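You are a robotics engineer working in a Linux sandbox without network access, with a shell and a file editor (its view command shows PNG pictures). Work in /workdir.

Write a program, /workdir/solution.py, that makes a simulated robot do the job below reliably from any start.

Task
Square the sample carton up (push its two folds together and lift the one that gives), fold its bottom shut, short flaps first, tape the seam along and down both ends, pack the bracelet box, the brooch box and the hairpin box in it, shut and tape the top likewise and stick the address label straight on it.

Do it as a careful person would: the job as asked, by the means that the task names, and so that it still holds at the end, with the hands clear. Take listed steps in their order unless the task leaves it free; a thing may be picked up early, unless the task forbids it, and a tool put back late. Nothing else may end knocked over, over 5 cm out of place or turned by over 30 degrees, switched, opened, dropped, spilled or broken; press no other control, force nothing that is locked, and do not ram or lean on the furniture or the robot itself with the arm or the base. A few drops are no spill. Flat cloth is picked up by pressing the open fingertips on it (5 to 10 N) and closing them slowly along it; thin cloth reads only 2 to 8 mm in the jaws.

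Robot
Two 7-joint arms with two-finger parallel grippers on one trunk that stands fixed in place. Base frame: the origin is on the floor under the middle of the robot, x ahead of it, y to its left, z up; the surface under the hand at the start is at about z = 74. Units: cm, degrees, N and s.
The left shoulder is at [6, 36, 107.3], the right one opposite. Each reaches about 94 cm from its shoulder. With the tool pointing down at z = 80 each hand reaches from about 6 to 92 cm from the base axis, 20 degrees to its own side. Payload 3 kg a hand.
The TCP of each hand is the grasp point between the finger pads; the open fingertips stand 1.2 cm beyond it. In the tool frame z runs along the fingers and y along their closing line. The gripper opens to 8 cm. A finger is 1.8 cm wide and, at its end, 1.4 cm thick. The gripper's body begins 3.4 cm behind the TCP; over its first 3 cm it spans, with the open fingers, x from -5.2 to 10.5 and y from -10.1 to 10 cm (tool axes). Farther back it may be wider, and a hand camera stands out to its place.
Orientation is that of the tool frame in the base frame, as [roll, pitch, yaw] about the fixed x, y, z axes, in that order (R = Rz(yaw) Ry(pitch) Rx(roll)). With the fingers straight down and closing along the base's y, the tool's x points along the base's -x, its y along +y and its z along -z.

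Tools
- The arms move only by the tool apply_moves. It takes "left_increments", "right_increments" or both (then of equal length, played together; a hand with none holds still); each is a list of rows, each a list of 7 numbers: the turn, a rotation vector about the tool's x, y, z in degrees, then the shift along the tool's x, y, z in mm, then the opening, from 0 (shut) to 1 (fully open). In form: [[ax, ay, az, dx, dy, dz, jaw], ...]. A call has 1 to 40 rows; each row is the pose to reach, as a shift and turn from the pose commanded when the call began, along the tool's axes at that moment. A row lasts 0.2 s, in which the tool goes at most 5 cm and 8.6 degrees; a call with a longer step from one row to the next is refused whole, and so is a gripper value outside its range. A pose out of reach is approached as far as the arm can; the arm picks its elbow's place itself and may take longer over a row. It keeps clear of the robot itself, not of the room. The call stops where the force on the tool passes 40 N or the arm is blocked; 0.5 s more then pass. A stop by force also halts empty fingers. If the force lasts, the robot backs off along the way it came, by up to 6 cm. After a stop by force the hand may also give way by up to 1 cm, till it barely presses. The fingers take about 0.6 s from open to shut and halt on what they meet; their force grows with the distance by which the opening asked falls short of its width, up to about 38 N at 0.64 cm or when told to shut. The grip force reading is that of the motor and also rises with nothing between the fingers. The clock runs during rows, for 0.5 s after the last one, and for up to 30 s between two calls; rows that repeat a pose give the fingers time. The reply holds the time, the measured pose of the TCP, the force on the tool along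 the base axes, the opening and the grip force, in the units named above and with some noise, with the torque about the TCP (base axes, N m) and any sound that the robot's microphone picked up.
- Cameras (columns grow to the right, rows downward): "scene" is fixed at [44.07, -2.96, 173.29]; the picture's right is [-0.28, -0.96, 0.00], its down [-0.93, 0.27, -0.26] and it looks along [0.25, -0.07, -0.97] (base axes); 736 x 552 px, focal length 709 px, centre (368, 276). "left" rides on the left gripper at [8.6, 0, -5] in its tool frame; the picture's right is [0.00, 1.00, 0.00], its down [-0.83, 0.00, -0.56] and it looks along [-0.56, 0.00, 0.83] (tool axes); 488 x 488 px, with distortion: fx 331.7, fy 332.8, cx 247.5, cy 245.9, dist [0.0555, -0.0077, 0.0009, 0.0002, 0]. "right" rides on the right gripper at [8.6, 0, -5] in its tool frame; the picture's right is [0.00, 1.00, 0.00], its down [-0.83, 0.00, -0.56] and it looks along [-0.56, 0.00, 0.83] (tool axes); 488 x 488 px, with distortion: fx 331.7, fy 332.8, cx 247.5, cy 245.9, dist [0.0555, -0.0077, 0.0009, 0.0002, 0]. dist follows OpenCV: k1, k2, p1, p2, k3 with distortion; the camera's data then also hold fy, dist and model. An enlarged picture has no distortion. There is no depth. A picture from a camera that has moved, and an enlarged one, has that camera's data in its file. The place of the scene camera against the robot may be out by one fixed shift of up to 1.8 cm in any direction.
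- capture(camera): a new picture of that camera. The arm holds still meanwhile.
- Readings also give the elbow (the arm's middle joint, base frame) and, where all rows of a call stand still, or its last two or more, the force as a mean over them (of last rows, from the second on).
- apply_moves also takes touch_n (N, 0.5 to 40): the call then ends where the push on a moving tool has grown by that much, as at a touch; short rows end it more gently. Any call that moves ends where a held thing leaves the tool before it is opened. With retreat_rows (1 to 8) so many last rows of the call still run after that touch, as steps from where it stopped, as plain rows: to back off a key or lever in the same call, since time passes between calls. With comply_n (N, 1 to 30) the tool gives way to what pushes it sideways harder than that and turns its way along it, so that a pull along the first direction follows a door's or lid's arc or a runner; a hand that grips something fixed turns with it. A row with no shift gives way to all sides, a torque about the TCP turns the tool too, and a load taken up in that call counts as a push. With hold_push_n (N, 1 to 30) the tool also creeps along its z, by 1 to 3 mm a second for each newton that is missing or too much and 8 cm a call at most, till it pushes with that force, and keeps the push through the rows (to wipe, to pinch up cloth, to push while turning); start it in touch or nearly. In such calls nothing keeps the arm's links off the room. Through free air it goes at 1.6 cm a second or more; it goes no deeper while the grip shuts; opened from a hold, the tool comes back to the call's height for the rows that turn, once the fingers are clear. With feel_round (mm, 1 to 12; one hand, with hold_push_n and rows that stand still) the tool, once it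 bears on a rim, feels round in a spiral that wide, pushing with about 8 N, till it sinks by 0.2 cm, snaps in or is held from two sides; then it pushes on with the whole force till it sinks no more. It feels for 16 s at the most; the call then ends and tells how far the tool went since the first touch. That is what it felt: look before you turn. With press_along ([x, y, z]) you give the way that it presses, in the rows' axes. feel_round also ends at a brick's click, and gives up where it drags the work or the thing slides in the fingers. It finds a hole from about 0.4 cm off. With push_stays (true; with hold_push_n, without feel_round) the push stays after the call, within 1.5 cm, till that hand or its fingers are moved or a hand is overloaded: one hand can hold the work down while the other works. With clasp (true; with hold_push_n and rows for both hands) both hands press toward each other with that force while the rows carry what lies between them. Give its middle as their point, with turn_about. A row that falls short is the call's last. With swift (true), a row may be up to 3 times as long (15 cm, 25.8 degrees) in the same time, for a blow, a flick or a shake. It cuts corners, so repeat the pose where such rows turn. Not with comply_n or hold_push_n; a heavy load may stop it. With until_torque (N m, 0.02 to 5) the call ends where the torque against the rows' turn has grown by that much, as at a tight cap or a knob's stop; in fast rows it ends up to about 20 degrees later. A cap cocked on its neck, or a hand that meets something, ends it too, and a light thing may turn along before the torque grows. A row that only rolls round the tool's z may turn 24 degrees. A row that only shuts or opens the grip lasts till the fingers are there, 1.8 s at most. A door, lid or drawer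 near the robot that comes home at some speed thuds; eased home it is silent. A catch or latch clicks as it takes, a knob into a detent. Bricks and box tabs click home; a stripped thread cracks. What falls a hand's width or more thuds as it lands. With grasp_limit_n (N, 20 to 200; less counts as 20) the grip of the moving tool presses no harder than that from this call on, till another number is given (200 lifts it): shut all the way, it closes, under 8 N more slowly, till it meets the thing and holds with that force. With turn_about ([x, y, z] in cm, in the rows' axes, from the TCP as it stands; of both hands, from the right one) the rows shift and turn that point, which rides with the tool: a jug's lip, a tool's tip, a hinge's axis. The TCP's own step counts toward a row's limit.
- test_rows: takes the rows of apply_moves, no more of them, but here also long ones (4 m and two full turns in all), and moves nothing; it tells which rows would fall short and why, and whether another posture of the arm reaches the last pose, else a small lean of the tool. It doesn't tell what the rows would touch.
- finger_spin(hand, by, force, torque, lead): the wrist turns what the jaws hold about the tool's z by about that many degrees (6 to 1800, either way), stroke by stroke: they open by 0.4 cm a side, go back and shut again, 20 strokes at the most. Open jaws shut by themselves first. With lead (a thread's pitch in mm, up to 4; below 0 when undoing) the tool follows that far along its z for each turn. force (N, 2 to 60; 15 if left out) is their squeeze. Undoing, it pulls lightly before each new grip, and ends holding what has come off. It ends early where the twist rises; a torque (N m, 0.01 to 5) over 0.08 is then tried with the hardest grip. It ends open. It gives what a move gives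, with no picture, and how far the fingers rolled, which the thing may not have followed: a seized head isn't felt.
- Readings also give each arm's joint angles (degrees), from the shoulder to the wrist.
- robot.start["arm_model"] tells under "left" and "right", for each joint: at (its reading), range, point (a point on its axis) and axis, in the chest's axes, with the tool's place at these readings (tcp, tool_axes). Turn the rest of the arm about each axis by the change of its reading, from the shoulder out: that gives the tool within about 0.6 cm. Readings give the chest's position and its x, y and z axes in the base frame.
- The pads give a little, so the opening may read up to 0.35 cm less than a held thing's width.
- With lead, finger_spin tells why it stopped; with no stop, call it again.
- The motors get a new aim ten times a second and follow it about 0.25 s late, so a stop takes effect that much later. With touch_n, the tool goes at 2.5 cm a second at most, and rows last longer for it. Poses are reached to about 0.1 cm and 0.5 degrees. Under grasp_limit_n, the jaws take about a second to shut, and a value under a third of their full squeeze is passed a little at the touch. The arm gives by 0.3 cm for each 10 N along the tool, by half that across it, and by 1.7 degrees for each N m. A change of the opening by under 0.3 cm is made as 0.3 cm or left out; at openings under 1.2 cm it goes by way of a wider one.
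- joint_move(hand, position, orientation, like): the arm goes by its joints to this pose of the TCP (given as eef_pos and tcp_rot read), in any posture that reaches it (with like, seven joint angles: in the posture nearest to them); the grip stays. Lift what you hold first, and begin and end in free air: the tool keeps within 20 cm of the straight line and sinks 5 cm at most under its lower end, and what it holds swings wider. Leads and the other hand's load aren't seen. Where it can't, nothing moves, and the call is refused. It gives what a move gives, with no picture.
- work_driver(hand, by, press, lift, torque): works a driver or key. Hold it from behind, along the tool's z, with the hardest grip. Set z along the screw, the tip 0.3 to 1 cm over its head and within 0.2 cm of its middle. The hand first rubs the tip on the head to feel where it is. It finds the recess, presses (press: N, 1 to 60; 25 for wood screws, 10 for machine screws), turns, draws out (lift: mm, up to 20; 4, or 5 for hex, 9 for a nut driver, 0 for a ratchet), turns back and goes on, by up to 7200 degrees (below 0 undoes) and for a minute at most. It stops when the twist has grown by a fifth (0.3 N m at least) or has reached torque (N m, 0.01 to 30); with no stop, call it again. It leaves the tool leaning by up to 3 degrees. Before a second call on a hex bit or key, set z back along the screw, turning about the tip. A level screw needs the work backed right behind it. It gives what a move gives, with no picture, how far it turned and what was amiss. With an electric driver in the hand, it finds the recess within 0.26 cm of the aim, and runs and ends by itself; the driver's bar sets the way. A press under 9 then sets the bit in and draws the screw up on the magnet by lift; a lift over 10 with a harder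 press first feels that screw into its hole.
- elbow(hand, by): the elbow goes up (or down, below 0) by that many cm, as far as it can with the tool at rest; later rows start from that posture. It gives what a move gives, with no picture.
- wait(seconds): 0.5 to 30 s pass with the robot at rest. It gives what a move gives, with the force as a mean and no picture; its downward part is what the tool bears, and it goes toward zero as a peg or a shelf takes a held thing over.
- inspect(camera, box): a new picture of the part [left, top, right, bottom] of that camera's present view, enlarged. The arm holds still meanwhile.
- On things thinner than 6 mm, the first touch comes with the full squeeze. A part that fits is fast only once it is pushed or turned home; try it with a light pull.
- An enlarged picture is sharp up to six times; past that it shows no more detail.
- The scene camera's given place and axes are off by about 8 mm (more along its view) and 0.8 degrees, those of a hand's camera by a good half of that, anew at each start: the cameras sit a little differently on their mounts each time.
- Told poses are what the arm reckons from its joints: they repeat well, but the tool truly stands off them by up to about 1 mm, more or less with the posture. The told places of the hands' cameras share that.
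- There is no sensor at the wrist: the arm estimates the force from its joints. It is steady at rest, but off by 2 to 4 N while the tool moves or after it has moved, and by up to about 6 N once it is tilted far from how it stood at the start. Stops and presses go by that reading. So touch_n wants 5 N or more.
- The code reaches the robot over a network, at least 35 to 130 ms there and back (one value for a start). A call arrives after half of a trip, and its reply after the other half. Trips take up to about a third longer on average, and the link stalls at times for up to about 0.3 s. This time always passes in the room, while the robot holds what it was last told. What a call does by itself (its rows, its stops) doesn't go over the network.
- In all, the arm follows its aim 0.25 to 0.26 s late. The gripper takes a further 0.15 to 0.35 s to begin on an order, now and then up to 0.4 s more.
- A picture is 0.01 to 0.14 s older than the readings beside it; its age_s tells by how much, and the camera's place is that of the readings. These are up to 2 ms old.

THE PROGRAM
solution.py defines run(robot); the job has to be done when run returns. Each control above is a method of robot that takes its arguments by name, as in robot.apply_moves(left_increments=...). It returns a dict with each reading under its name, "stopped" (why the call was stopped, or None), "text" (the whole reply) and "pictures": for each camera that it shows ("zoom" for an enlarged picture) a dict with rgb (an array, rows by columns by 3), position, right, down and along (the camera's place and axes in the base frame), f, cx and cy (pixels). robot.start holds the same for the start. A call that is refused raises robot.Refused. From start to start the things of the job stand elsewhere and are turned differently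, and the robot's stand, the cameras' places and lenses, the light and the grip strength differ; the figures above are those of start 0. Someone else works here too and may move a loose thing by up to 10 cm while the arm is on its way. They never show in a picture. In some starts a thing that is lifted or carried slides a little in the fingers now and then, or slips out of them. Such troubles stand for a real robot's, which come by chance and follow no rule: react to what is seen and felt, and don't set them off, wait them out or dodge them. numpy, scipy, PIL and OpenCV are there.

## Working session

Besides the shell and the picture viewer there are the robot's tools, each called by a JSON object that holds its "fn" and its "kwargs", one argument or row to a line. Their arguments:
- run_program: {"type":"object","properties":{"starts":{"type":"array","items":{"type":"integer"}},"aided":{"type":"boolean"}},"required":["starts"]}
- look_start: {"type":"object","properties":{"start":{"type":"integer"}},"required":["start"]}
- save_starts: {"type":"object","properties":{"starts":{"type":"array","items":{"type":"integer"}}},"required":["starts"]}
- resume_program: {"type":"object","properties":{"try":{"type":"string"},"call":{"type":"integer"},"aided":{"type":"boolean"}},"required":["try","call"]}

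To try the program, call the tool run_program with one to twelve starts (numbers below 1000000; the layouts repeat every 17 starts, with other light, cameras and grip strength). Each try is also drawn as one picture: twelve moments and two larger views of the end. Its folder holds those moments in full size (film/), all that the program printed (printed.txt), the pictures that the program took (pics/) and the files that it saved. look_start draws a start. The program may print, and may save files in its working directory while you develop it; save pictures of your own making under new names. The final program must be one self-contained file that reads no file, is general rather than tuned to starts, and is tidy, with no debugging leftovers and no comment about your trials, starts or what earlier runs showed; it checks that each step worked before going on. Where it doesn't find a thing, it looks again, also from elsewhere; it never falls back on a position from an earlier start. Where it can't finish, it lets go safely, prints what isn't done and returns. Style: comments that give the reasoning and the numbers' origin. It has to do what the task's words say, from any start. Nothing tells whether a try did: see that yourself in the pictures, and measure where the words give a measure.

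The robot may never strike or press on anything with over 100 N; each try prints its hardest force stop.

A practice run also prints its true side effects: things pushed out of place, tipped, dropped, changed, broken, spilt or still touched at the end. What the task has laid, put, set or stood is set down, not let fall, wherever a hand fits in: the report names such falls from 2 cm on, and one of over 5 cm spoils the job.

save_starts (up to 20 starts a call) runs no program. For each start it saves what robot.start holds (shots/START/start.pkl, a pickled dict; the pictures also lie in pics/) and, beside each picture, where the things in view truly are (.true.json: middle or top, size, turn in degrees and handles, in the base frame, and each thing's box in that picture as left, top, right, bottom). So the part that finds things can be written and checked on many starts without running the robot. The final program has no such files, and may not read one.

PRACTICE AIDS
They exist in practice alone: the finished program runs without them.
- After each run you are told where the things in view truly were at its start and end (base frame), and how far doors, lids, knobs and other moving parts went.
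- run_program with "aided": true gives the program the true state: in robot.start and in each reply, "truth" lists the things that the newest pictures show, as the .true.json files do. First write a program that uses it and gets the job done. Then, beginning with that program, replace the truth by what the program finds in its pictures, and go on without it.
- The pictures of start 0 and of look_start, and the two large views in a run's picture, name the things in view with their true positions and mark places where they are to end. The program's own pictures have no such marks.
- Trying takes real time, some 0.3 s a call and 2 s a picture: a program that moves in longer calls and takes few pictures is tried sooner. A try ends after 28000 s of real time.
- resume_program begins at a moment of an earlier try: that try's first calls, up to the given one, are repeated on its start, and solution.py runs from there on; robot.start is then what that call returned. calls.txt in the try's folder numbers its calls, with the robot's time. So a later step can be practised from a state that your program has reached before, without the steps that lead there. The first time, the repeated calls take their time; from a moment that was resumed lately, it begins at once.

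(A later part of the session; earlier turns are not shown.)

```bash
cd /workdir; cat src/c_eyes.py
```

```text
# ---------------------------------------------------------------- pictures

@dataclass
class Camera:
    """What is learnt about a hand's camera: its mount's error, in its own axes, and the table's tint as it sees it."""
    mount: Pose = field(default_factory=lambda: lying_at((0, 0, 0), 0))
    wood: np.ndarray = field(default_factory=lambda: vec(0.17, -0.3))


class View:
    """An undistorted picture from a hand's camera, with the camera's calibrated pose."""

    def __init__(self, picture, hand, tool_pose, camera):
        self.hand, self.tool, self.camera = hand, tool_pose, camera
        self.focal, self.centre = vec(picture['f'], picture.get('fy', picture['f'])), vec(picture['cx'], picture['cy'])
        K = np.array([[self.focal[0], 0, self.centre[0]], [0, self.focal[1], self.centre[1]], [0, 0, 1]])
        self.size = picture['rgb'].shape[1::-1]
        maps = cv2.initUndistortRectifyMap(K, vec(*picture.get('dist', [0] * 5)), None, K, self.size, cv2.CV_32FC1)
        rgb = cv2.remap(picture['rgb'], *maps, cv2.INTER_CUBIC, borderMode=cv2.BORDER_REPLICATE).astype(np.float32)
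        axes = Rotation.from_matrix(np.column_stack([picture[axis] for axis in ('right', 'down', 'along')]))
        self.told = Pose(vec(*picture['position']), axes.as_matrix())
        # Pixels that show the room, and not the picture's rim or the hand's own fingers.
        usable = cv2.remap(np.ones(self.size[::-1], np.uint8), *maps, cv2.INTER_NEAREST)
        self.filled = cv2.erode(usable, np.ones((5, 5)), borderValue=0).astype(np.float32)
        for side in (-1, 1):
            finger = [(x, side * (tool_pose.gap / 2 + y), z) for x in (-1.1, 1.1)
                      for y, z in ((-0.1, 1.3), (1.6, 1.3), (0, -4.5), (3.4, -4.5))]
            cv2.fillConvexPoly(usable, cv2.convexHull(self.project(tool_pose.place(finger)).astype(np.int32)), 0)
        self.usable = cv2.erode(usable, np.ones((9, 9)), borderValue=0).astype(np.float32)
        red, green, blue = np.log(rgb + 8).transpose(2, 0, 1)
        self.shades = np.dstack([(red + green + blue) / 3, red - green, blue - green])
        self.cue_maps = {}

    @property
    def pose(self):
        return self.told @ self.camera.mount

    def of_fingers(self):
        """The same picture with the fingers in it, from the camera's told place in the tool's axes."""
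        view = copy.copy(self)
        view.told, view.camera, view.usable, view.cue_maps = self.tool.inverse() @ self.told, Camera(), self.filled, {}
        return view

    def colours(self):
        """For each pixel, the nearest colour of the palette."""
        tint = cv2.GaussianBlur(self.shades, (0, 0), 1)[..., 1:] - self.camera.wood
        return np.uint8(np.argmin([((tint - colour) ** 2) @ (1, 0.4) for colour in PALETTE.values()], axis=0))

    def shows(self, colour, well_lit=False):
        """Where the picture has this colour; if `well_lit`, with at least two thirds of its full brightness."""
        shown, light = self.colours == list(PALETTE).index(colour), self.shades[..., 0]
        if colour == 'white':       # the grey floor has the same tint, but is darker than the table
            shown &= light > np.median(light)
        if well_lit and shown.any():
            shown &= light > np.percentile(light[shown], 85) + np.log(2 / 3)
        return shown.astype(np.float32)

    def cues(self, blur, colour):
        """For each pixel its edge, as a vector at twice the angle of the edge's normal, and the share of a colour.

        Twice the angle makes an edge count the same whichever side is the darker. The vector is nearly
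        1 long on the crest of any clear edge, so that no single strong edge outweighs the rest.
        """
        if (blur, colour) not in self.cue_maps:
            # A map takes 3 MB, so only the latest few for this colour are kept.
            self.cue_maps = dict([(key, cues) for key, cues in self.cue_maps.items() if key[1] == colour][-3:])
            smooth = cv2.GaussianBlur(self.shades, (0, 0), blur) * np.float32([1, 2, 1.3])
            dx, dy = (cv2.Sobel(smooth, -1, *way) * (blur / 8) for way in ((1, 0), (0, 1)))
            edge = np.dstack([(dx * dx - dy * dy).sum(axis=2), 2 * (dx * dy).sum(axis=2)])
            strength = np.sqrt(np.linalg.norm(edge, axis=2)) + 1e-6
            crest = cv2.dilate(strength, np.ones((2 * round(1.5 * blur) + 1,) * 2))
            cues = np.dstack([edge / (strength * (crest + 0.04))[..., None],
                              cv2.GaussianBlur(self.shows(colour), (0, 0), blur)])
            self.cue_maps[blur, colour] = cues * self.usable[..., None]
        return self.cue_maps[blur, colour]

    def project(self, points):
        pose = self.pose
        local = (points - pose.p) @ pose.R
        return local[..., :2] / np.maximum(local[..., 2:], 0.5) * self.focal + self.centre

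    def on_plane(self, pixels, z):
        """Where these pixels' rays meet the level plane at height z."""
        pose, flat = self.pose, (np.asarray(pixels) - self.centre) / self.focal
        rays = np.concatenate([flat, np.ones_like(flat[..., :1])], axis=-1) @ pose.R.T
        return pose.p + rays * (z - pose.p[2]) / np.minimum(rays[..., 2:], -1e-3)

    @staticmethod
    def read(image, pixels):
        """An image's values at pixels given in an array of rows by columns."""
        return cv2.remap(image, np.clip(pixels, -9, 9999).astype(np.float32), None, cv2.INTER_LINEAR)

    def sees(self, pixels):
        return self.read(self.usable, pixels) > 0.5


class Plan:
    """A level grid over the table, onto which views are laid."""

    def __init__(self, z, step, low=(15, -110), high=(115, 60)):
        x, y = np.meshgrid(np.arange(low[0], high[0], step), np.arange(low[1], high[1], step), indexing='ij')
        self.points, self.step = np.dstack([x, y, np.full_like(x, z)]), step

    def lay(self, view, image, farthest=75):
        """The image on this grid, and where the view covers it."""
        pixels = view.project(self.points)
        near = np.linalg.norm(self.points - view.pose.p, axis=2) < farthest
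        return view.read(image, pixels), view.sees(pixels) & near


class Overlay:
    """A shape laid over views. It scores how well the shape would fit them with slightly other parameters."""

    def __init__(self, views, shape_of, values, blur):
        def points_of(shape):
            return np.vstack([np.mean(shape.strokes(), axis=0), shape.spots])
        self.values, shape = values, shape_of(values)
        points, (starts, ends) = points_of(shape), shape.strokes()
        # The points at the present values, then how they move with each parameter.
        motion = np.array([points] + [(points_of(shape_of(values + step)) - points) / 0.1
                                      for step in 0.1 * np.eye(len(values))])
        self.layers, self.length = [], 1e-6
        for view in views:
            pose = view.pose
            seen = view.sees(view.project(points)[None])[0] & ~shape.hides(points, pose.p)
            if seen.sum() < 5:
                continue
            du, dv = (view.project(ends) - view.project(starts)).T
            length = np.hypot(du, dv) + 1e-9
            weights = np.zeros((len(points), 3))
            weights[:len(starts), :2] = np.column_stack([dv * dv - du * du, -2 * du * dv]) / length[:, None]
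            self.length += length[seen[:len(starts)]].sum()
            weights[len(starts):, 2] = 0.5 * length[seen[:len(starts)]].sum() / max(len(shape.spots), 1)
            local = motion[:, seen] @ pose.R
            local[0] -= pose.p @ pose.R
            pixels = max(1.0, round(blur * view.focal[0] / np.median(local[0, :, 2])))
            self.layers.append((view, view.cues(pixels, shape.colour), np.float32(local), np.float32(weights[seen])))

    def scores(self, trials):
        """For each trial: the length in pixels that lies on the pictures' edges, and the like for the colour."""
        offsets = np.column_stack([np.ones(len(trials)), trials - self.values]).astype(np.float32)
        total = np.zeros((len(trials), 3))
        for view, cues, local, weights in self.layers:
            at = np.tensordot(offsets, local, 1)
            pixels = at[..., :2] / np.maximum(at[..., 2:], 0.5) * np.float32(view.focal) + np.float32(view.centre)
            total += np.einsum('tpc,pc->tc', view.read(cues, pixels), weights)
        return np.column_stack([total[:, 0] + total[:, 1], total[:, 2]])


@dataclass
class Fit:
    values: np.ndarray
    score: float
    edges: float        # the share of the shape's visible edges that the pictures bear out
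    colour: float       # the share of its spots that have its colour


def fit(views, shape_of, starts, spread, keep=4, blurs=(0.6, 0.25, 0.08)):
    """The parameters, within `spread` of one of the starts, at which a shape fits the views best.

    Trials strewn over blurred pictures give a few candidates; each is then narrowed down on ever sharper ones.
    """
    random, spread = np.random.default_rng(0), np.asarray(spread, float)
    candidates = []
    for start in starts:
        overlay = Overlay(views, shape_of, np.asarray(start, float), blurs[0])
        # Things are mostly where they were expected, so half of the trials stay near the start.
        reach = np.repeat([1, 0.25], 3000 // max(2, len(starts)))[:, None] * spread
        trials = start + reach * random.uniform(-1, 1, reach.shape)
        candidates += zip(overlay.scores(trials).sum(axis=1), trials)
    candidates, fits = [values for _, values in sorted(candidates, key=lambda c: -c[0])], []
    while candidates and len(fits) < keep:
        values = candidates[0]
        candidates = [other for other in candidates[:200] if np.abs((other - values) / spread).max() > 0.3]
        for blur in blurs:
            overlay = Overlay(views, shape_of, values, blur)
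            # A step moves the shape's points by about as much as the pictures are blurred.
            levers = [np.linalg.norm(local[1:], axis=2).max(axis=1) for *_, local, _ in overlay.layers]
            lever = np.max(levers or [1], axis=0)
            scatter = np.diag(np.minimum((blur + 0.1) / (lever + 1e-6), spread / 2) ** 2) * 2
            for _ in range(7):
                trials = random.multivariate_normal(values, scatter, 120)
                best = trials[np.argsort(-overlay.scores(trials).sum(axis=1))[:15]]
                scatter = 0.4 * scatter + 0.6 * (best - values).T @ (best - values) / len(best)
                values = best.mean(axis=0)
        overlay = Overlay(views, shape_of, values, 0.08)
        (edges, colour), length = overlay.scores(values[None])[0], overlay.length
        fits.append(Fit(values, edges + colour - 0.15 * length, edges / length, 2 * colour / length))
    return max(fits, key=lambda f: f.score)


class Eyes:
    def __init__(self, arms):
        self.arms = arms
        self.cameras = {hand: Camera() for hand in HANDS}
        self.table = None       # the convex hull of what has been seen of it

    def look(self, *hands):
        arms = self.arms
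        return [View(arms.call('capture', camera=hand)['pictures'][hand], hand, arms.pose(hand), self.cameras[hand])
                for hand in hands]

    # ------------------------------------------------------------ calibration

    def learn_wood(self, views):
        """Before the robot lie mostly bare table and the flat carton. Wood is the tint that explains most of both."""
        plan = Plan(TABLE, 2, (42, -75), (78, 18))
        for hand, camera in self.cameras.items():
            laid = [plan.lay(view, cv2.blur(view.shades, (15, 15))) for view in views if view.hand == hand]
            tints = np.vstack([shades[seen][:, 1:] for shades, seen in laid])
            wood, card = ((np.abs(tints - (tints + np.float32(PALETTE[colour]))[:, None]) < slack).all(axis=2)
                          for colour, slack in (('wood', (0.015, 0.04)), ('card', (0.04, 0.09))))
            camera.wood = tints[wood[(wood.sum(axis=1) + 0.6 * card.sum(axis=1)).argmax()]].mean(axis=0)

    def grain_matches(self, views, reach):
        """Pairs of pixels in two views that show the same spot of the table's grain."""
        plan, half = Plan(TABLE, 0.15), 16
        far = half + round(reach / plan.step)
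        laid = []
        for view in views:
            shades, seen = plan.lay(view, view.shades, 60)
            grain = cv2.GaussianBlur(shades[..., 0], (0, 0), 0.8) - cv2.GaussianBlur(shades[..., 0], (0, 0), 5)
            # Only bare wood is at the table's height. The flat carton is redder by 0.09 or more.
            bare = (np.abs(cv2.blur(shades, (12, 12))[..., 1:] - view.camera.wood) < (0.05, 0.15)).all(axis=2)
            laid.append((view, grain, cv2.erode((seen & bare).astype(np.uint8), np.ones((2 * half + 5,) * 2))))
        matches = []
        for (one, grain, seen), (two, other, also) in itertools.combinations(laid, 2):
            pairs = []
            for i, j in np.argwhere((seen & also)[far:-far:16, far:-far:16]) * 16 + far:
                likeness = cv2.matchTemplate(other[i - far:i + far + 1, j - far:j + far + 1],
                                             grain[i - half:i + half + 1, j - half:j + half + 1], cv2.TM_CCOEFF_NORMED)
                _, best, _, (col, row) = cv2.minMaxLoc(likeness)
                if best > 0.7 and 0 < min(row, col) and max(row, col) < len(likeness) - 1:
                    peak = [at + (c - a) / (2 * (2 * b - a - c) + 1e-9) for at, (a, b, c) in (
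                        (row, likeness[row - 1:row + 2, col]), (col, likeness[row, col - 1:col + 2]))]
                    pairs.append((plan.points[i, j], plan.points[i, j] + vec(*peak, far - half) * plan.step
                                  - (far - half) * plan.step))
            if pairs:
                here, there = np.swapaxes(pairs, 0, 1)
                matches.append((one, one.project(here), two, two.project(there)))
        return matches

    def calibrate(self, views):
        """Correct each camera's mount: the fingers show how it is shifted, the table's grain how it is turned."""
        tcp = {}        # in the camera's axes: where the TCP should be, and where the picture has it
        for hand in HANDS:
            own = [view.of_fingers() for view in views if view.hand == hand]
            # Their edges are only 0.5 cm apart, and would run together in the usual blur.
            found = fit(own, lambda p: FINGERS.at(lying_at(p, 0)), [0 * X], (1.3, 1, 1.5), 12, (0.15, 0.08))
            shift = self.accept(f'the {hand} gripper', found, 0.4)
            tcp[hand] = own[0].told.inverse().place([0 * X, shift])

        def misfit(turns):
            for hand, turn in zip(HANDS, turns.reshape(2, 3)):
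                R = Rotation.from_rotvec(turn, degrees=True).as_matrix()
                self.cameras[hand].mount = Pose(tcp[hand][0] - R @ tcp[hand][1], R)
            gaps = [(one.on_plane(here, TABLE) - two.on_plane(there, TABLE))[:, :2]
                    for one, here, two, there in matches]
            return np.concatenate(gaps + [0.05 * turns.reshape(3, 2)]).ravel()
        turns, matches = np.zeros(6), []
        misfit(turns)
        self.learn_wood(views)
        # A degree on either mount adds up to 2 cm on the table.
        for reach, scale in ((2.1, 0.3), (0.8, 0.06)):
            matches = self.grain_matches(views, reach)
            turns = least_squares(misfit, turns, loss='cauchy', f_scale=scale).x
        misfit(turns)
        for hand in HANDS:
            agreeing = sum((np.linalg.norm(one.on_plane(here, TABLE) - two.on_plane(there, TABLE), axis=1) < 0.25).sum()
                           for one, here, two, there in matches if hand in (one.hand, two.hand))
            if agreeing < 40:
                raise Snag(f'the {hand} camera could not be calibrated on the table')

    # ------------------------------------------------------------ finding things

    @staticmethod
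    def shares(views, colour, z, well_lit=False):
        """A plan at height z and, on it, the share of the views that show this colour."""
        plan = Plan(z, 0.5, (20, -100), (108, 55))
        shown, seen = np.swapaxes([plan.lay(view, view.shows(colour, well_lit), 90) for view in views], 0, 1)
        return plan, (shown * seen).sum(axis=0) / np.maximum(seen.sum(axis=0), min(2, len(views)))

    def find_table(self, views):
        """The table is the largest area of wood, with the carton on it.

        In warm light the floor beside it can have that tint too. But the floor is only half as bright,
        so the outline goes round the well lit wood alone.
        """
        def area(share):
            return ndimage.binary_opening(ndimage.gaussian_filter(share, 1) > 0.6, iterations=4)
        (plan, wood), (_, card) = (self.shares(views, colour, TABLE) for colour in ('wood', 'card'))
        parts, _ = ndimage.label(area(wood + card))
        lit = area(self.shares(views, 'wood', TABLE, well_lit=True)[1])
        top = plan.points[lit & (parts == np.bincount(parts[parts > 0]).argmax())][:, :2]
        self.table = ConvexHull(np.vstack([top, self.table.points[self.table.vertices]]) if self.table else top)

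    def margin(self, points):
        """How far each point is from the nearest edge of the table; below 0 beyond it."""
        edges = self.table.equations
        return -(points[..., :2] @ edges[:, :2].T + edges[:, 2]).max(axis=-1)

    def accept(self, what, found, edges, colour=-1.0):
        if found.edges < edges or found.colour < colour:
            raise Snag(f'{what} is not to be seen')
        return found.values

    def likeliest(self, what, views, shape_of, searches):
        """Of what the searches find, the one whose edges the views bear out best."""
        def support(candidate):
            overlay = Overlay(views, lambda values: shape_of(candidate), np.zeros(1), 0.08)
            return overlay.scores(np.zeros((1, 1)))[0, 0] / overlay.length
        found = []
        for search in searches:
            with contextlib.suppress(Snag):
                found.append(search())
        if not found:
            raise Snag(f'{what} is not to be seen')
        return max(found, key=support)

    def locate(self, what, views, shape, z, guess=None, mark=0 * X, period=360, least=(0.3, 0.25)):
        """The pose of a shape that lies level at height z. The search starts from patches of its colour.

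        `mark` is the middle of the largest such patch in the shape's axes. Where a thing really lies, it has
        about 1.5 times the `least` shares of edges and colour; elsewhere the edges come to 0.1.
        """
        plan, share = self.shares(views, shape.colour, z + shape.spots[0, 2])
        density = ndimage.gaussian_filter(share, 5) - ndimage.gaussian_filter(share, 16)    # no wide areas
        density *= np.where(self.margin(plan.points) > -6, 1, 0.2)      # the room has all colours
        starts = []
        if guess:
            starts.append((*guess.place(mark)[:2], guess.heading))
            density *= np.linalg.norm(plan.points[..., :2] - starts[0][:2], axis=2) < 18
        for _ in range(1 if guess else 4):
            seed = plan.points.reshape(-1, 3)[density.argmax()]
            density *= np.linalg.norm(plan.points - seed, axis=2) > 12
            # From near by, too little of a long thing shows to tell its ends apart.
            headings = guess.heading + np.arange(-60, 91, 30) if guess else range(0, period, 30)
            starts += [(*seed[:2], heading) for heading in headings]

        def pose_of(values):
            return lying_at((*values[:2], z), values[2]) @ lying_at(-level(mark), 0)
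        found = fit(views, lambda values: shape.at(pose_of(values)), starts, (4, 4, 18))
        pose = pose_of(self.accept(what, found, *least))
        return lying_at(pose.p, guess.heading + wrap(pose.heading - guess.heading, period)) if guess else pose

    def box(self, name, views, guess=None):
        return self.locate(f'the {name} box', views, box_shape(name), TABLE + BOXES[name][2] / 2, guess, period=180)

    def fallen_box(self, name, views):
        """After a fall a box may also stand on a long side, with its lid facing either way."""
        side = Pose(0 * X, turned(X, 90))
        return self.likeliest(f'the {name} box', views, box_shape(name).at, [
            lambda: self.box(name, views),
            lambda: self.locate('the box', views, box_shape(name, True).at(side), TABLE + BOXES[name][1] / 2) @ side])

    def gun(self, views, guess=None):
        """The gun's pose. It lies on its plate, or as high and as tilted as the guess."""
        guess_pose = guess or lying_at(GUN_LEVEL * Z, 0)
        tilt = Pose(0 * X, turned(Z, -guess_pose.heading) @ guess_pose.R)
        mark = ROLL if on_its_plate(guess_pose) else 0 * X
        return self.locate('the tape gun', views, GUN.at(tilt), guess_pose.p[2], guess and guess @ tilt.inverse(),
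                           tilt.place(mark), least=(0.4, 0.12)) @ tilt

    def rough_guns(self, views):
        """Three poses that put the gun's handle on blue in the views, and its roll and roller on tape."""
        def evidence(*colours):
            # Bare wood rules a point out; behind anything else it may be hidden.
            images = [cv2.GaussianBlur(1.3 * sum(map(view.shows, colours)) - 0.7 * view.shows('wood') - 0.3, (0, 0), 2)
                      * view.usable for view in views]
            return lambda points: sum(view.read(image, view.project(points)) for view, image in zip(views, images))
        blue, tape = evidence('blue'), evidence('blue', 'tape')
        grid = np.vstack([Plan(z, 1.5).points for z in np.arange(TABLE + 1.5, TABLE + 28, 1.5)])
        # The higher a point, the fewer views see it and the likelier it is a blue thing far off in the room.
        likely = blue(grid) - 9 * (self.margin(grid) < -4) - 0.03 * grid[..., 2]
        model = np.vstack([np.linspace(-5 * X, 5 * X, 5), ring(ROLL, 4)[:-1:4], ROLLER])
        random = np.random.default_rng(0)
        for _ in range(3):
            seed = grid.reshape(-1, 3)[likely.argmax()]
            likely[np.linalg.norm(grid - seed, axis=2) < 9] = -99
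            p, R = seed + 3 * random.normal(size=(15000, 3)), Rotation.from_quat(random.normal(size=(15000, 4)))
            for spread in (1.5, 1, 0.7, 0.4, 0.2):
                points = p[:, None] + model @ R.inv().as_matrix()
                scores = (blue(points[:, :5]).mean(axis=1) + tape(points[:, 5:]).mean(axis=1)
                          - 9 * (points[..., 2].min(axis=1) < TABLE))
                best = np.repeat(np.argsort(-scores)[:100], 50)
                shift, turn = spread * random.normal(size=(2, len(best), 3))
                p, R = p[best] + shift, R[best] * Rotation.from_rotvec(turn * (0.3, 0.08, 0.08))
            yield Pose(p[0], R[0].as_matrix())

    def fallen_gun(self, views):
        """After a fall the gun may rest in any way, also on or against another thing."""
        return self.likeliest('the tape gun', views, GUN.at, [lambda: self.gun(views), lambda: self.tumbled_gun(views)])

    def tumbled_gun(self, views):
        """Colours tell where handle and roll are; the edges settle how it is turned about the line between them."""
        spindle = lying_at(ROLL, heading_of(ROLL))

        def pose_of(values):
            return posed(values[:3], values[3:]) @ spindle.inverse()

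        def refined(rough):
            starts = [(*rough.p, roll, *rough.angles[1:]) for roll in range(0, 360, 30)]
            return fit(views, lambda values: GUN.at(pose_of(values)), starts, (3, 3, 3, 18, 15, 15), keep=6)
        found = max((refined(pose @ spindle) for pose in self.rough_guns(views)), key=lambda found: found.score)
        # A score of 500 takes two views; in a single one the room can mimic the gun.
        gun = pose_of(self.accept('the tape gun', found, 0.33 if found.score > 500 else 1))
        return lying_at(gun.at_height(GUN_LEVEL).p, gun.heading) if on_its_plate(gun) else gun

    def label(self, views, guess=None):
        return self.locate('the label', views, FED_LABEL, TABLE + FEEDER[2], guess, least=(0.35, 0.3))

    def leaflet(self, views):
        """It stands at the back of the table and faces the robot."""
        def pose_of(values):
            return lying_at((*values[:2], TABLE), values[2])
        starts = list(itertools.product(range(78, 103, 8), range(-48, 1, 8), (-10, 10)))
        found = fit(views, lambda values: LEAFLET.at(pose_of(values)), starts, (4, 4, 10), keep=8)
        return pose_of(self.accept('the leaflet', found, 0.15))

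    def stuck_label(self, views, guess):
        return self.locate('the label on the carton', views, BARE_LABEL, guess.p[2], guess, period=180)

    def lying_carton(self, views, skew):
        k = Carton(0 * X, 0, skew=skew)
        shape = k.shape().at(lying_at(-TABLE * Z, 0))
        pose = self.locate('the carton', views, shape, TABLE, mark=7.5 * X, least=(0.2, 0.05))
        return replace(k, c=level(pose.p), heading=pose.heading)

    def stray_carton(self, views, guess, loose, swing):
        """A standing carton that may be anywhere. The search starts where most views show its browns."""
        (plan, *_), shares = zip(*(self.shares(views, colour, TABLE + 5) for colour in ('card', 'print', 'tape')))
        density = ndimage.gaussian_filter(sum(shares) * (self.margin(plan.points) > 0), 10, mode='constant')
        x, y, _ = plan.points.reshape(-1, 3)[density.argmax()]

        def carton_of(values):
            return replace(guess, c=vec(*values[:2], 0), heading=values[2])
        found = fit(views, lambda values: carton_of(values).shape(),
                    [(x, y, guess.heading + off) for off in range(-90, 90, 30)], (6, 6, 15))
        return self.carton(views, carton_of(found.values), loose, swing)

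    def carton(self, views, guess, loose=(), swing=30):
        """Measure the carton's place, and then, together with it, each loose angle up to `swing` off the guess."""
        k = guess
        for name in (None, *loose):
            def carton_of(values):
                moved = replace(k, c=vec(*values[:2], 0), heading=values[2])
                if name == 'skew':
                    return replace(moved, skew=values[3])
                return moved.folded(**{name: values[3]}) if name else moved
            place = (*k.c[:2], k.heading)
            if name:
                angle, slack, least, most = (k.skew, 2, 2, 110) if name == 'skew' else (k.flaps[name], 0.3, -100, 130)
                angles = np.unique(np.clip(angle + np.arange(-swing, swing + 1, 15), least, most))
                starts = [(*place, start) for start in angles]
                found = fit(views, lambda values: carton_of(values).shape(), starts, (slack, slack, 2 * slack, 9))
            else:
                found = fit(views, lambda values: carton_of(values).shape(), [place], (11, 11, 15))
            k = carton_of(found.values)
        # Many of the carton's edges are flat joints that hardly show: a true fit comes to 0.25 to 0.45.
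        self.accept('the carton', found, 0.17)
        return k

    @staticmethod
    def shows_inside(name, view, k):
        """Whether a box is in the open carton. A lid has 40 square cm; a third of that must show."""
        inside = lying_at(k.c + (TABLE + 5) * Z, k.heading).place(spots(0 * X, LONG, WIDE, 60))
        pixels, (least, most) = view.project(inside)[None], SHADED_LIDS[name]
        tints = view.read(cv2.GaussianBlur(view.shades, (0, 0), 1), pixels)[..., 1:] - view.camera.wood
        lid = ((least < tints) & (tints < most)).all(axis=2) & view.sees(pixels)
        return lid.mean() * LONG * WIDE > 13

    @staticmethod
    def tape_gaps(views, k):
        """Where tape is lacking, judged in each hand's view of its own half of the carton.

        Tape is redder and less blue than the card beside it. In the shade of an end wall that is still
        worth 0.3 or more by the weights below, while bare card stays under 0.1.
        """
        def tan(view, line, across):
            points = np.array(line)[:, None] + across[:, None] * direction(k.heading + k.skew)
            return np.median(view.read(view.shades, view.project(points)), axis=1) @ (0, 5, -1)
        gaps, middle, beside = [], np.linspace(-1.5, 1.5, 9), np.r_[np.linspace(-6, -3.5, 5), np.linspace(3.5, 6, 5)]
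        for view in views:
            out = -k.inward(view.hand)
            top = k.c + (k.rim + CARD / 2) * Z
            for part, line in (('on the seam', [top + s * out for s in (1, 5, 9)]),
                               (f'on the {view.hand} end', [top + 11.36 * out - z * Z for z in (1.5, 2.5, 3.5)])):
                if min(tan(view, line, middle) - tan(view, line, beside)) < 0.18:
                    gaps.append(part)
        return gaps

    def gun_turn(self, view, hand):
        """How far the held gun has turned in the jaws. Only the other hand's camera, facing the nose, tells that."""
        found = fit([view], lambda values: GUN_NOSE.at(hand @ gun_grip(0, values[0]).inverse()), [(0,)], (10,))
        return self.accept("the gun's nose", found, 0.35)[0]

    def gun_slide(self, view, turn):
        """How far the held gun has slid along itself, seen from the hand that holds it."""
        found = fit([view], lambda values: GUN.at(view.tool @ gun_grip(values[0], turn).inverse()), [(0,)], (2.5,))
        return self.accept('the gun in the hand', found, 0.3)[0]
```

```bash
cd /workdir; sed -n 1,520p src/d_job.py
```

```text
# ---------------------------------------------------------------- the job

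class Job:
    """The steps. Each looks before it touches and checks what it has done."""

    # With the seam at this heading the right hand can draw the gun along it while the left holds the flaps.
    SEAM = -60
    # With its elbow turned in, the left arm's wrist stays clear of its limits while it pushes on the left end wall.
    ELBOW_IN = [80, 17, -70, 110, 53, 94, -129]
    # The boxes in their order: the TCP's place in the carton along a and n, its height, the camera's heading from a.
    # The hairpin box's lower end comes down 0.4 cm past the edge of the bottom's short flap, so that it cannot catch.
    PACKING = {'brooch': (1.9, -2.0, 80.8, 194), 'hairpin': (-2.45, 2.45, 80.8, 10), 'bracelet': (0, 1.25, 81.0, -90)}

    def __init__(self, robot):
        self.arms = Arms(robot)
        self.eyes = Eyes(self.arms)
        self.troubles = Snag, robot.Refused
        self.carton = self.gun = self.gun_home = self.label = self.leaflet = None
        self.next_carton = None     # what the step in hand is about to make of the carton
        self.boxes = {}             # those on the table
        self.packed = []
        self.creased, self.taped = set(), set()     # the carton's stages in which that has been done
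        self.tape_gaps = {}         # for each of them, once it has been checked
        self.labelled = False
        self.put_down = None        # how to be rid of what a hand holds
        self.flat_place = self.work_place = None
        self.tries = collections.Counter()
        self.random = np.random.default_rng(0)

    def pick(self, options, merit):
        """One of the options with the most merit. Chance decides among near equals, so that a second try differs."""
        return max(options, key=lambda option: merit(option) + 0.2 * self.random.random())

    # ------------------------------------------------------------ looking round

    def look_round(self, setbacks):
        """Three views from each hand.

        After a setback they come from other places, and three more cover the carton's top and the table's ends.
        """
        arms, views = self.arms, []
        shift, turn = ((0, 0), (4, 25), (-4, -20))[setbacks % 3]
        stations = [(50, 36, 114, 0, 16), (60, 46, 110, 90, 0), (66, 30, 108, 155, 0)]
        if setbacks:
            stations = [(55, 22, 122, 90, 0), (50, 42, 114, -100 - turn, 0), (68, 38, 112, -45 - turn, 10)] + stations
        arms.rise(110, *HANDS)
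        for x, y, z, yaw, lean in stations:
            # Mirrored about y = -19, the middle of the things' usual spread.
            arms.hop({hand: Pose(vec(x + shift, -19 + side * y, z), tool(X, lean, -direction(-side * (yaw + turn))),
                                 OPEN) for hand, side in (('right', -1), ('left', 1))}, 108)
            views += self.eyes.look(*HANDS)
        return views

    def take_stock(self, setbacks):
        """Find all the things afresh."""
        eyes, views = self.eyes, self.look_round(setbacks)
        if not eyes.table:
            eyes.calibrate(views)
        eyes.find_table(views)
        self.gun = (eyes.fallen_gun if setbacks else eyes.gun)(views)
        try:
            self.label, self.leaflet = eyes.label(views), eyes.leaflet(views)
        except Snag:
            # Later on the carton may hide them. The label is looked at again before it is taken.
            if not self.label:
                raise
        self.find_carton(views)
        if self.boxes and self.carton.stage == 'upright':
            self.note_packed(self.view_carton())      # a box that has slipped may have fallen into it
        find_box = eyes.fallen_box if setbacks else eyes.box
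        self.boxes = {name: find_box(name, views) for name in BOXES if name not in self.packed}
        if self.carton.stage == 'lying':
            # The flat carton and the right hand beside it need 25.5 cm from the gun; farther right than
            # y = -26 the left hand would not reach. The standing carton keeps 8 cm to the left of that.
            y = max(self.gun.place(GUN.strokes()[0])[:, 1].max() + 25.5, -26)
            self.flat_place, self.work_place = vec(57, y, 0), vec(55, np.clip(y + 8, -15, -10), 0)

    def find_carton(self, views):
        """Of the states that the carton may be in, take the one that fits best."""
        eyes = self.eyes
        searches = [functools.partial(search, views, k, () if k.stage in self.taped else k.loose, 120)
                    for k in (self.carton, self.next_carton) if k for search in (eyes.carton, eyes.stray_carton)]
        if not self.taped:
            searches += [functools.partial(eyes.lying_carton, views, skew) for skew in (2, 20)[:1 + len(searches)]]
        k = self.carton = eyes.likeliest('the carton', views, Carton.shape, searches)
        self.next_carton = None
        if all(side in k.loose and k.flaps[side] > 91 for side in SHORT_FLAPS):
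            self.creased.add(k.stage)

    def view_carton(self, *loose, hands=HANDS, apart=13):
        """Look at the carton from beyond its ends and measure its place and the angles named as loose."""
        k = self.carton
        z = max(104, k.height + 16)
        goals = {'right': Pose(k.c + apart * k.a + z * Z, upright(k.a), OPEN),
                 'left': Pose(k.c - apart * k.a + z * Z, upright(-k.a), OPEN)}
        self.arms.hop({hand: goal for hand, goal in goals.items() if hand in hands}, z)
        views = self.eyes.look(*hands)
        self.carton, self.next_carton = self.eyes.carton(views, k, loose), None
        return views

    # ------------------------------------------------------------ gift boxes

    def fixtures(self):
        """The feeder with the label's overhang, and the leaflet's front."""
        return [(self.label @ lying_at((1.3, 0, -FEEDER[2] / 2), 0), FEEDER + 2.6 * X),
                (self.leaflet @ PANEL @ lying_at(-5 * Z, 0), (28.2, 42, 10))]

    def open_carton_block(self, c, heading):
        """The upright carton with its long flaps spread."""
        return (lying_at(c + (TABLE + 8.7) * Z, heading), vec(LONG + 1, WIDE + 2 * FLAP + 1, 17.4))

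    def work_blocks(self):
        """The room near the table that the carton, the hands and the gun will sweep."""
        blocks = [patch(self.work_place, self.SEAM, 24, 32), patch(self.work_place, self.SEAM, 50, 8)]
        if self.carton.stage == 'lying':
            blocks += [patch(pose.p, pose.heading, 37, 24.6) for pose in self.drag_way()]
            blocks += [patch(self.flat_place, -90, 48, 24.6), patch(self.flat_place, -90, 61, 4)]    # hands, camera
        return blocks

    @staticmethod
    def box_outline(name, box):
        return box.place(spots(0 * X, *BOXES[name][:2], 5))

    def obstacles(self, name):
        """What stands in the way of a hand that takes this box."""
        blocks = self.fixtures() + [(box, BOXES[other]) for other, box in self.boxes.items() if other != name]
        if self.carton.stage == 'upright':
            blocks.append(self.open_carton_block(self.carton.c, self.carton.heading))
        return blocks

    def solids(self, but=None):
        """Everything on the table, as blocks."""
        gun = [(self.gun @ pose, size) for pose, size in (HANDLE, GUN_BODY) if but != 'gun']
        boxes = [(box, BOXES[name]) for name, box in self.boxes.items() if name != but]
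        return self.fixtures() + gun + boxes + (self.carton.solids() if but != 'carton' else [])

    @staticmethod
    def box_grip(name, end, inset, lean, depth):
        """A hand's pose in the box's axes: `inset` from one end, leaning to the other, tips `depth` below the lid."""
        length, width, height = BOXES[name]
        return Pose(vec(end * (inset - length / 2), 0, height / 2 + TIP - depth), tool(end * X, lean, end * X),
                    min(OPEN, width + 2.4))

    def room_for(self, hand, pose, blocks):
        arms = self.arms
        return min(clearance(arms.outline(hand, pose), blocks), arms.spare_reach(hand, pose),
                   1 + arms.spare_roll(hand, pose) / 15)

    def packing_grips(self, name):
        """The hand's body is wider than the carton, so the TCP stays 6 cm over its floor.

        The two boxes that go on the floor are held by one end and hang aslant, so that their other end
        reaches down to it. The bracelet box goes on top of them and is held level.
        """
        inset, lean, depth = (4.0, 0, 1.9) if name == 'bracelet' else (1.3, 20, 1.2)
        return [self.box_grip(name, end, inset, lean, depth) for end in (1, -1)]

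    def parking_grips(self, name):
        return [self.box_grip(name, end, BOXES[name][0] / 2 + off, lean, 1.9)
                for lean, off in ((0, 0), (15, 0), (0, -2), (0, 2), (25, 0)) for end in (1, -1)]

    def spot_quality(self, name, box, work):
        """Room left, in cm, for a box that waits here until it is packed."""
        outline = self.box_outline(name, box)
        others = self.obstacles(name)
        room = min(clearance(outline, work), self.eyes.margin(outline).min() - 1, clearance(outline, others) - 2)
        if room > -3:
            others.append(self.open_carton_block(self.work_place, self.SEAM))
            room = min(room, max(self.room_for('left', box @ grip, others) for grip in self.packing_grips(name)))
        return room

    def boxes_in_the_way(self):
        work = self.work_blocks()
        return [name for name, box in self.boxes.items() if self.spot_quality(name, box, work) < 0.5]

    def clear_workplace(self):
        """Move a gift box out of the room that the work on the carton needs."""
        name = max(self.boxes_in_the_way(), key=lambda name: self.boxes[name].p[1])
        work, blocks = self.work_blocks(), self.obstacles(name)

        def choose(box):
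            # The left hand does it if it can; the right one only gets a box part of the way.
            return max(((min(self.room_for(hand, box @ grip, blocks), enough), hand, grip)
                        for hand, enough in (('left', 1.5), ('right', 0.5))
                        for grip in self.parking_grips(name)), key=first)

        def merit(spot):
            # Up to 2 cm of room count; beyond that, spots far out on the left leave most for the next box.
            return (min(self.spot_quality(name, spot, work), 2)
                    + 3 * min(self.room_for(hand, spot @ grip, blocks) - 1, 0)
                    + 0.02 * spot.p[1] - 1e-4 * angle_between(spot.R, self.boxes[name].R))
        hand, grip = self.take_box(name, choose)
        spot = max((lying_at((x, y, self.boxes[name].p[2]), heading) for x in range(40, 82, 2)
                    for y in range(0, 44 if hand == 'left' else 22, 2) for heading in range(0, 360, 45)), key=merit)
        self.set_box(hand, name, grip, spot)
        self.boxes[name] = self.eyes.box(name, self.eyes.look(hand), spot)

    def slide(self, hand, way, z):
        """Press the fingertips on something whose top is at about height z and draw it along the table."""
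        arms = self.arms
        arms.go(hand, way[0] + 4 * Z)
        if arms.go(hand, way[0] + 0.8 * Z, step=0.5, touch_n=12):
            raise Snag(f'something is in the way of the {hand} hand')
        if not arms.go(hand, way[0].at_height(z + TIP - 0.8), step=0.12, touch_n=6):
            raise Snag('there is nothing under the fingertips')
        arms.shift(hand, -0.25 * Z)      # 8 N, at the arm's 0.3 cm per 10 N
        sunk = (arms.aim[hand].p[2] - way[0].p[2]) * Z
        arms.go(hand, [pose + sunk for pose in way[1:]], step=1, turn=2)
        arms.shift(hand, 5 * Z)

    def nudge(self, point, shift, blocks, gap=0.6):
        """Slide a thing by this point of its top, with the hand and in the way that has most room."""
        options = [(hand, Pose(point + TIP * Z, tool(direction(yaw), lean, direction(yaw)), gap))
                   for lean in (0, 15, -15, -25, 30, 45) for hand in HANDS for yaw in range(0, 360, 20)]

        def merit(option):
            hand, pose = option
            return min(3, *(self.room_for(hand, pose + d, blocks) for d in (0, shift))) + pose.R[2, 2] * -2
        hand, pose = self.pick(options, merit)
        self.arms.give_way(OTHER[hand], point)
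        self.arms.hop({hand: pose + 8 * Z}, max(102, self.carton.height + 14))
        self.slide(hand, [pose, pose + shift], point[2])

    def free_box(self, name, choose):
        """Slide a box by its lid away from what leaves the hand no room to grasp it."""
        box, blocks = self.boxes[name], self.obstacles(name)
        near = blocks + [(pose + 1 * Z, size) for pose, size in self.carton.shape().blocks]

        def merit(shift):
            outlines = np.vstack([self.box_outline(name, box + t * shift) for t in (0.5, 1)])
            return min(choose(box + shift)[0], 1.5, 2 + 3 * clearance(outlines, near), self.eyes.margin(outlines).min())
        shift = max((d * direction(heading) for d in (4, 7, 10) for heading in range(0, 360, 30)), key=merit)
        self.nudge(box.p + BOXES[name][2] / 2 * Z, shift, blocks)
        self.boxes[name] = box + shift

    def boxes_on_edge(self):
        return [name for name, box in self.boxes.items() if box.R[2, 2] < 0.5]

    def tip_box(self):
        """Draw a box that stands on a long side over by its upper edge, as one tips a book."""
        name = self.boxes_on_edge()[0]
        box, blocks, (_, width, height) = self.boxes[name], self.solids(but=name), BOXES[name]
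        out = self.pick([box.R[:, 2], -box.R[:, 2]], lambda out: min(
            1, clearance((box + width * out).place(spots(0 * X, BOXES[name][0], 0)), blocks) / 3,
            self.eyes.margin(box.p + width * out) / 5))
        # The fingertips follow its arc to 50 degrees; it falls over by itself past 35.
        self.nudge(box.p + width / 2 * Z + (height / 2 + 0.2) * out, width * sind(50) * out - 0.8 * Z, blocks)
        self.take_stock(1)

    def close_in(self, hand, name, grip):
        """Come down over a box, looking at it on the way. False if it turns out to lie elsewhere."""
        def still_there(height):
            was = self.boxes[name]
            self.arms.go(hand, was @ grip + height * Z, settle=2)
            box = self.boxes[name] = self.eyes.box(name, self.eyes.look(hand), was)
            return np.linalg.norm(box.p - was.p) < 1 and angle_between(box.R, was.R) < 10
        if still_there(11):
            with contextlib.suppress(Snag):     # from so near, a box that has been moved may be out of view
                return still_there(3.5)
        return False

    def take_box(self, name, choose):
        """Look at a box from above and grasp it as `choose` says (room to spare, hand, grip)."""
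        arms = self.arms
        for attempt in range(5):
            if choose(self.boxes[name])[0] < 0.4 and attempt < 2:
                self.free_box(name, choose)
            _, hand, grip = choose(self.boxes[name])
            pose = self.boxes[name] @ grip
            high = max(102, self.carton.height + 14)
            if np.linalg.norm(level(arms.aim[hand].p - pose.p)) > 12 or angle_between(arms.aim[hand].R, pose.R) > 30:
                if self.carton.stage != 'upright' or np.linalg.norm(level(arms.aim[OTHER[hand]].p - pose.p)) < 30:
                    arms.park(OTHER[hand])
                arms.hop({hand: pose.at_height(high)}, high)
            if self.close_in(hand, name, grip) and not arms.go(hand, self.boxes[name] @ grip, step=0.2, touch_n=8):
                # Told to shut, the jaws would strike the card; an opening 0.7 cm under its width squeezes with 17 N.
                width = BOXES[name][1]
                arms.grip(hand, width - 0.7, grasp_limit_n=20)
                if abs(arms.width(hand) - width) < 0.45:
                    self.put_down = functools.partial(self.set_box, hand, name, grip, self.boxes[name])
                    return hand, grip
                arms.grip(hand, grip.gap)
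            arms.go(hand, arms.aim[hand].at_height(pose.p[2] + 11))
        raise Snag(f'could not grasp the {name} box')

    def carry_box(self, hand, name, grip, goal):
        """The way leaves room for the box to swing down in the jaws."""
        edges = grip.inverse().place(box_shape(name).strokes()[0])
        load = np.vstack([edges @ turned(Y, angle) for angle in (0, 30, 60)])
        self.arms.carry(hand, goal + 3 * Z, load, self.solids(but=name))

    def set_box(self, hand, name, grip, spot):
        arms, pose = self.arms, spot @ grip
        self.carry_box(hand, name, grip, pose)
        arms.go(hand, pose.opened(None) + 2 * Z)
        arms.go(hand, pose.opened(None) + (-0.3 * Z), step=0.25, touch_n=6)
        self.put_down = None
        arms.grip(hand, pose.gap)
        arms.go(hand, pose + 11 * Z, settle=2)

    def pack(self):
        """Brooch and hairpin box go side by side on the floor, the bracelet box across them.

        So all stay 0.5 cm or more clear of the short flaps, which swing down past level when they are creased.
        """
        arms = self.arms
        name = self.next_box()
        along, across, z, turn = self.PACKING[name]

        def choose(box):
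            return max(((self.room_for('left', box @ grip, self.obstacles(name)), 'left', grip)
                        for grip in self.packing_grips(name)), key=first)

        def goal():
            k = self.carton
            return Pose(k.c + along * k.a + across * k.n + z * Z, upright(direction(k.heading + turn)))
        self.view_carton(hands=['right'], apart=24)
        _, grip = self.take_box(name, choose)
        self.carry_box('left', name, grip, goal())
        self.carton = self.eyes.carton(self.eyes.look(*HANDS), self.carton)
        arms.go('left', [goal().at_height(arms.aim['left'].p[2]), goal() + 4 * Z], step=2)
        if arms.go('left', goal(), step=0.4, touch_n=8) and arms.pose('left').p[2] > z + 1.5:
            raise Snag(f'the {name} box does not go into the carton')
        self.put_down = None
        arms.grip('left', BOXES[name][1] + 0.5)
        arms.go('left', goal().at_height(100), settle=2)
        self.note_packed(self.eyes.look('left'))
        if name not in self.packed:
            raise Snag(f'the {name} box is not in the carton')

    def next_box(self):
        return next(name for name in self.PACKING if name not in self.packed)

    def note_packed(self, views):
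        name = self.next_box()
        if any(self.eyes.shows_inside(name, view, self.carton) for view in views):
            self.packed.append(name)
            del self.boxes[name]

    # ------------------------------------------------------------ setting the carton up

    def drag_way(self):
        """Poses of the flat carton on a way to its place that passes gun, feeder and leaflet."""
        k = self.carton
        start, change = vec(*k.c[:2], k.heading), vec(*(self.flat_place - k.c)[:2], wrap(-90 - k.heading))
        things = np.vstack([self.gun.place(GUN.strokes()[0]), self.label.place(FED_LABEL.strokes()[0]),
                            self.leaflet.place(np.linspace(-21 * Y, 21 * Y, 22))])

        def way(via):
            shares = np.vstack([np.linspace((0, 0, 0), via, 5), np.linspace(via, (1, 1, 1), 5)[1:]])
            return [lying_at((x, y, 0), heading) for x, y, heading in start + shares * change]

        def merit(via):
            room = min(clearance(things, [patch(pose.p, pose.heading, 37, 24.6) for pose in way(via)]), 1.5)
            return room - 0.1 * np.linalg.norm(np.subtract(via, 0.5))
        return way(max(itertools.product((0, 0.5, 1, 1.2), (0, 0.5, 1), (0, 0.5, 1)), key=merit))

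    def drag_flat(self):
        """Slide the flat carton, under two fingertips, to where both hands reach its folds."""
        arms = self.arms
        arms.park('left')
        for attempt in range(7):
            k = self.carton
            arms.hop({'right': Pose(k.c - 6 * X + 104 * Z, upright(-X), OPEN)}, 104)
            k = self.carton = self.eyes.carton(self.eyes.look('right'), k)
            if self.lies_in_place(1.5, 4) or self.boxes_in_the_way():
                return
            # The wrist takes 70 degrees in one go, half of them to either side.
            way = [pose for pose in self.drag_way() if abs(wrap(pose.heading - k.heading)) < 71]
            turn = wrap(way[-1].heading - k.heading)
            touch = Pose(3 * X + (k.height + TIP) * Z, upright(-direction(-turn / 2 - k.heading)))
            self.slide('right', [pose @ touch for pose in way], TABLE + 1.2)
            self.carton = replace(k, c=way[-1].p, heading=way[-1].heading)
        raise Snag('the flat carton does not follow the fingers')

    def lies_in_place(self, distance, angle):
        k = self.carton
        return np.linalg.norm(k.c - self.flat_place) < distance and abs(wrap(k.heading + 90)) < angle

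    def open_tube(self):
        """Push the two folds together and lift the right one, which gives, until the creases have taken a set."""
        arms = self.arms
        self.view_carton()
        if not self.lies_in_place(2.5, 7):
            return
        k = self.carton
        h, R = k.a, upright(-k.a)
        # The left fingertips reach down to the table; the right ones meet only the upper layer's edge.
        def beside(distance, up=0):
            return {'right': Pose(k.c + distance * h + (76 + up) * Z, R, 4.8),
                    'left': Pose(k.c - distance * h + (75.25 + up) * Z, R, 4.8)}
        arms.hop(beside(21.3, 4), 100)
        arms.move(beside(21.3, 0.8), step=1)
        arms.move(beside(21.3), step=0.15)
        if not arms.move(beside(18), step=0.3, touch_n=8):
            raise Snag('the folds are not between the hands')
        fold = level(arms.pose('left').p + arms.pose('right').p) / 2 - 18.5 * h + TABLE * Z

        # A TCP is 0.8 cm from the fold that it touches; 0.8 cm further in, the hands push with 20 N.
        def right(angle, squeeze, up):
            corner = fold + 22 * h + CARD * Z + 15 * (cosd(angle) * h + sind(angle) * Z)
            return Pose(corner + (0.8 - squeeze + CARD * sind(angle)) * h + up * Z, R)

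        def left(angle, squeeze, lean):
            back = CARD * sind(angle) + 0.8 * cosd(lean) + 0.9 * sind(lean) - squeeze
            return Pose(fold - back * h + (0.05 + TIP * cosd(lean) + 0.6 * sind(lean)) * Z, tool(h, lean, -h))
        # The wall's angle, the squeeze, the left hand's lean away from the rising wall, the right TCP over its fold.
        arc = ((2, .8, 0, 1.12), (6, .8, 0, 1.12), (14, .8, 0, 1.1), (22, .4, 0, 1.0), (35, .25, 5, .7),
               (45, .25, 12, .5), (55, .25, 20, .3), (68, .25, 21, .3))
        for part, step in ((arc[:1], 0.3), (arc[1:], 0.6)):
            arms.move({'right': [right(angle, squeeze, up) for angle, squeeze, _, up in part],
                       'left': [left(angle, squeeze, lean) for angle, squeeze, lean, _ in part]},
                      step=step, turn=2, settle=2)
        arms.go('right', [right(angle, -0.3, 1) for angle in (55, 45, 35, 25)] + [right(20, -2, 1)], step=0.7)
        arms.move({'left': arms.aim['left'] + (10 * Z - 2 * h), 'right': arms.aim['right'] + 10 * Z})
        self.carton = replace(k, c=level(fold) + 18 * h, skew=20)
        self.view_carton('skew')
        if self.carton.skew < 10:
            raise Snag('the carton has not opened')

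    def stand_tube(self):
        """Take the upper bottom flap by its edge; the tube then hangs bottom up and is stood on its top flaps."""
        arms, k = self.arms, self.carton
        e = k.n
        # 1 cm right of the tube's middle, so that it hangs level.
        edge = k.c + 1 * k.a - (WALL / 2 + FLAP) * e + (k.height + 0.8) * Z

        def at(inward, z, lean, gap):
            return Pose(level(edge) + inward * e + z * Z, tool(e, lean, -k.a), gap)
        arms.park('right', high=104)
        arms.hop({'left': at(-2, edge[2], 45, OPEN)}, 100)
        arms.go('left', at(3.3, edge[2], 45, OPEN), step=1)
        arms.go('left', [at(3.3, 84, 55, 4), at(3.0, 87, 60, 1.6)], step=1, turn=3)
        arms.grip('left', 0)
        if not 0.05 < arms.width('left') < 0.8:
            raise Snag('the flap is not between the fingers')
        a, n, skew = direction(self.SEAM), direction(self.SEAM + 90), 28
        goal = Pose(self.work_place + WIDE / 2 * n - 6 * a, upright(-a))
        standing = Carton(self.work_place + WIDE / 2 * (n - direction(self.SEAM + skew)), self.SEAM, 'bottom up', skew)
        self.next_carton, self.put_down = standing, functools.partial(self.lower, 'left')
        arms.go('left', [at(8, 97, 30, None), goal.at_height(101)], step=2, turn=4)
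        self.lower('left')
        arms.grip('left', 2)
        arms.shift('left', 7 * Z)
        self.carton = standing
        self.view_carton('skew')

    def lower(self, *hands):
        """Bring the held carton straight down until it stands."""
        arms, self.put_down = self.arms, None
        drop = min(arms.aim[hand].p[2] for hand in hands) - TABLE - 4
        arms.move({hand: arms.aim[hand] + (-drop * Z) for hand in hands}, step=0.3, touch_n=6)

    def push_short_flap(self, hand, k, aside):
        """Fold a bottom short flap in with open jaws, then stay behind its wall as a fence."""
        m = k.inward(hand)
        hinge = k.c - 11 * m + k.rim * Z

        def at(inward, up, lean):
            return Pose(hinge + aside * k.n + inward * m + up * Z, tool(m, lean, -Z), OPEN)
        self.arms.go(hand, [at(-1.8, -0.5, 48), at(-1.8, 4, 52), at(0.8, 3.6, 62), at(2, 2, 63), at(2, 0.6, 55),
                            at(2, 0.2, 52), at(1.8, -0.3, 48)], step=0.7, turn=3)
        self.arms.wait(4)
        self.arms.go(hand, [at(1.5, 3.5, 50), at(-3, 3, 50), at(-3, -2, 50), at(-1.8, -2, 50)], step=1.5)

    def square_up(self):
        """The right hand holds the far wall by its flap, the left swings the end wall square and a little past.

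        The tube would spring back; the first short flap, once it is in, keeps it square.
        """
        arms, was = self.arms, self.carton
        a, n = was.a, was.n
        k = replace(was, c=was.c + WIDE / 2 * (direction(was.heading + was.skew) - n), skew=90)
        pinch = Pose(k.c + WIDE / 2 * n + 2 * a + (k.height - 1.7) * Z, tool(-a, 25, Z), 2.4)

        def wall(angle, off=0):
            along, normal = -direction(k.heading + angle), direction(k.heading + angle - 90)
            corner = k.c + 7.5 * n - 11 * a
            return Pose(corner + 7.2 * along - (1.8 + off) * normal + (k.rim - 2.2) * Z, tool(normal, 45, -Z), OPEN)
        arms.hop({'left': wall(was.skew, 3.5).at_height(108), 'right': pinch + (5 * Z + 2 * a)}, 110,
                 {'left': self.ELBOW_IN})
        arms.go('right', pinch, step=1)
        arms.grip('right', 0)
        if not 0.05 < arms.width('right') < 0.8:
            raise Snag('the far flap is not between the fingers')
        arms.go('left', wall(was.skew, 3.5))
        arms.go('left', [wall(angle) for angle in np.linspace(was.skew, 108, 9)], step=1, turn=3)
        arms.wait(6)
        arms.go('left', [wall(100), wall(90)], step=1, turn=3)
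        self.push_short_flap('left', k, 0.4)
        arms.grip('right', 2.4)
        arms.hop({'right': Pose(k.c + 14.5 * a + k.rim * Z, tool(-a, 48, -Z), OPEN)}, 110)
        self.push_short_flap('right', k, 0)
        arms.move({hand: arms.aim[hand] + (-3 * k.inward(hand)) for hand in HANDS})
        self.carton = replace(k, skew=87.4).folded(left=65, right=65)
        self.view_carton(*SHORT_FLAPS)

    def stands_in_place(self):
        return np.linalg.norm(self.carton.c - self.work_place) < 2.5 and abs(wrap(self.carton.heading - self.SEAM)) < 6

    def way_to_workplace(self):
        """The standing carton at stations on its way there. It turns by no more than a wrist takes in one go."""
        k = self.carton
        shift, turn = self.work_place - k.c, np.clip(wrap(self.SEAM - k.heading), -70, 70)
        return [replace(k, c=k.c + t * shift, heading=k.heading + t * turn) for t in np.linspace(0, 1, 9)]

    def carton_holds(self, k):
        """The hand's poses for pressing on the taped top, or else for pinching a flap that stands upright."""
        if k.stage in self.taped:
            return [Pose(k.c + (k.rim + TIP) * Z, upright(k.inward(side)), OPEN) for side in k.flaps]
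        return [Pose(k.on_flap(side, angle, 5.7, 0), upright(np.cross(up, k.inward(side))), 3)
                for side, angle in k.flaps.items() if abs(angle) < 20 for up in (Z, -Z)]

    def slide_carton(self):
        """Slide the standing carton back to the workplace. Creasing does that too, where one hand finds no hold."""
        self.view_carton()
        arms, k, stations, others = self.arms, self.carton, self.way_to_workplace(), self.solids(but='carton')
        options = list(itertools.product(HANDS, zip(*map(self.carton_holds, stations))))
```

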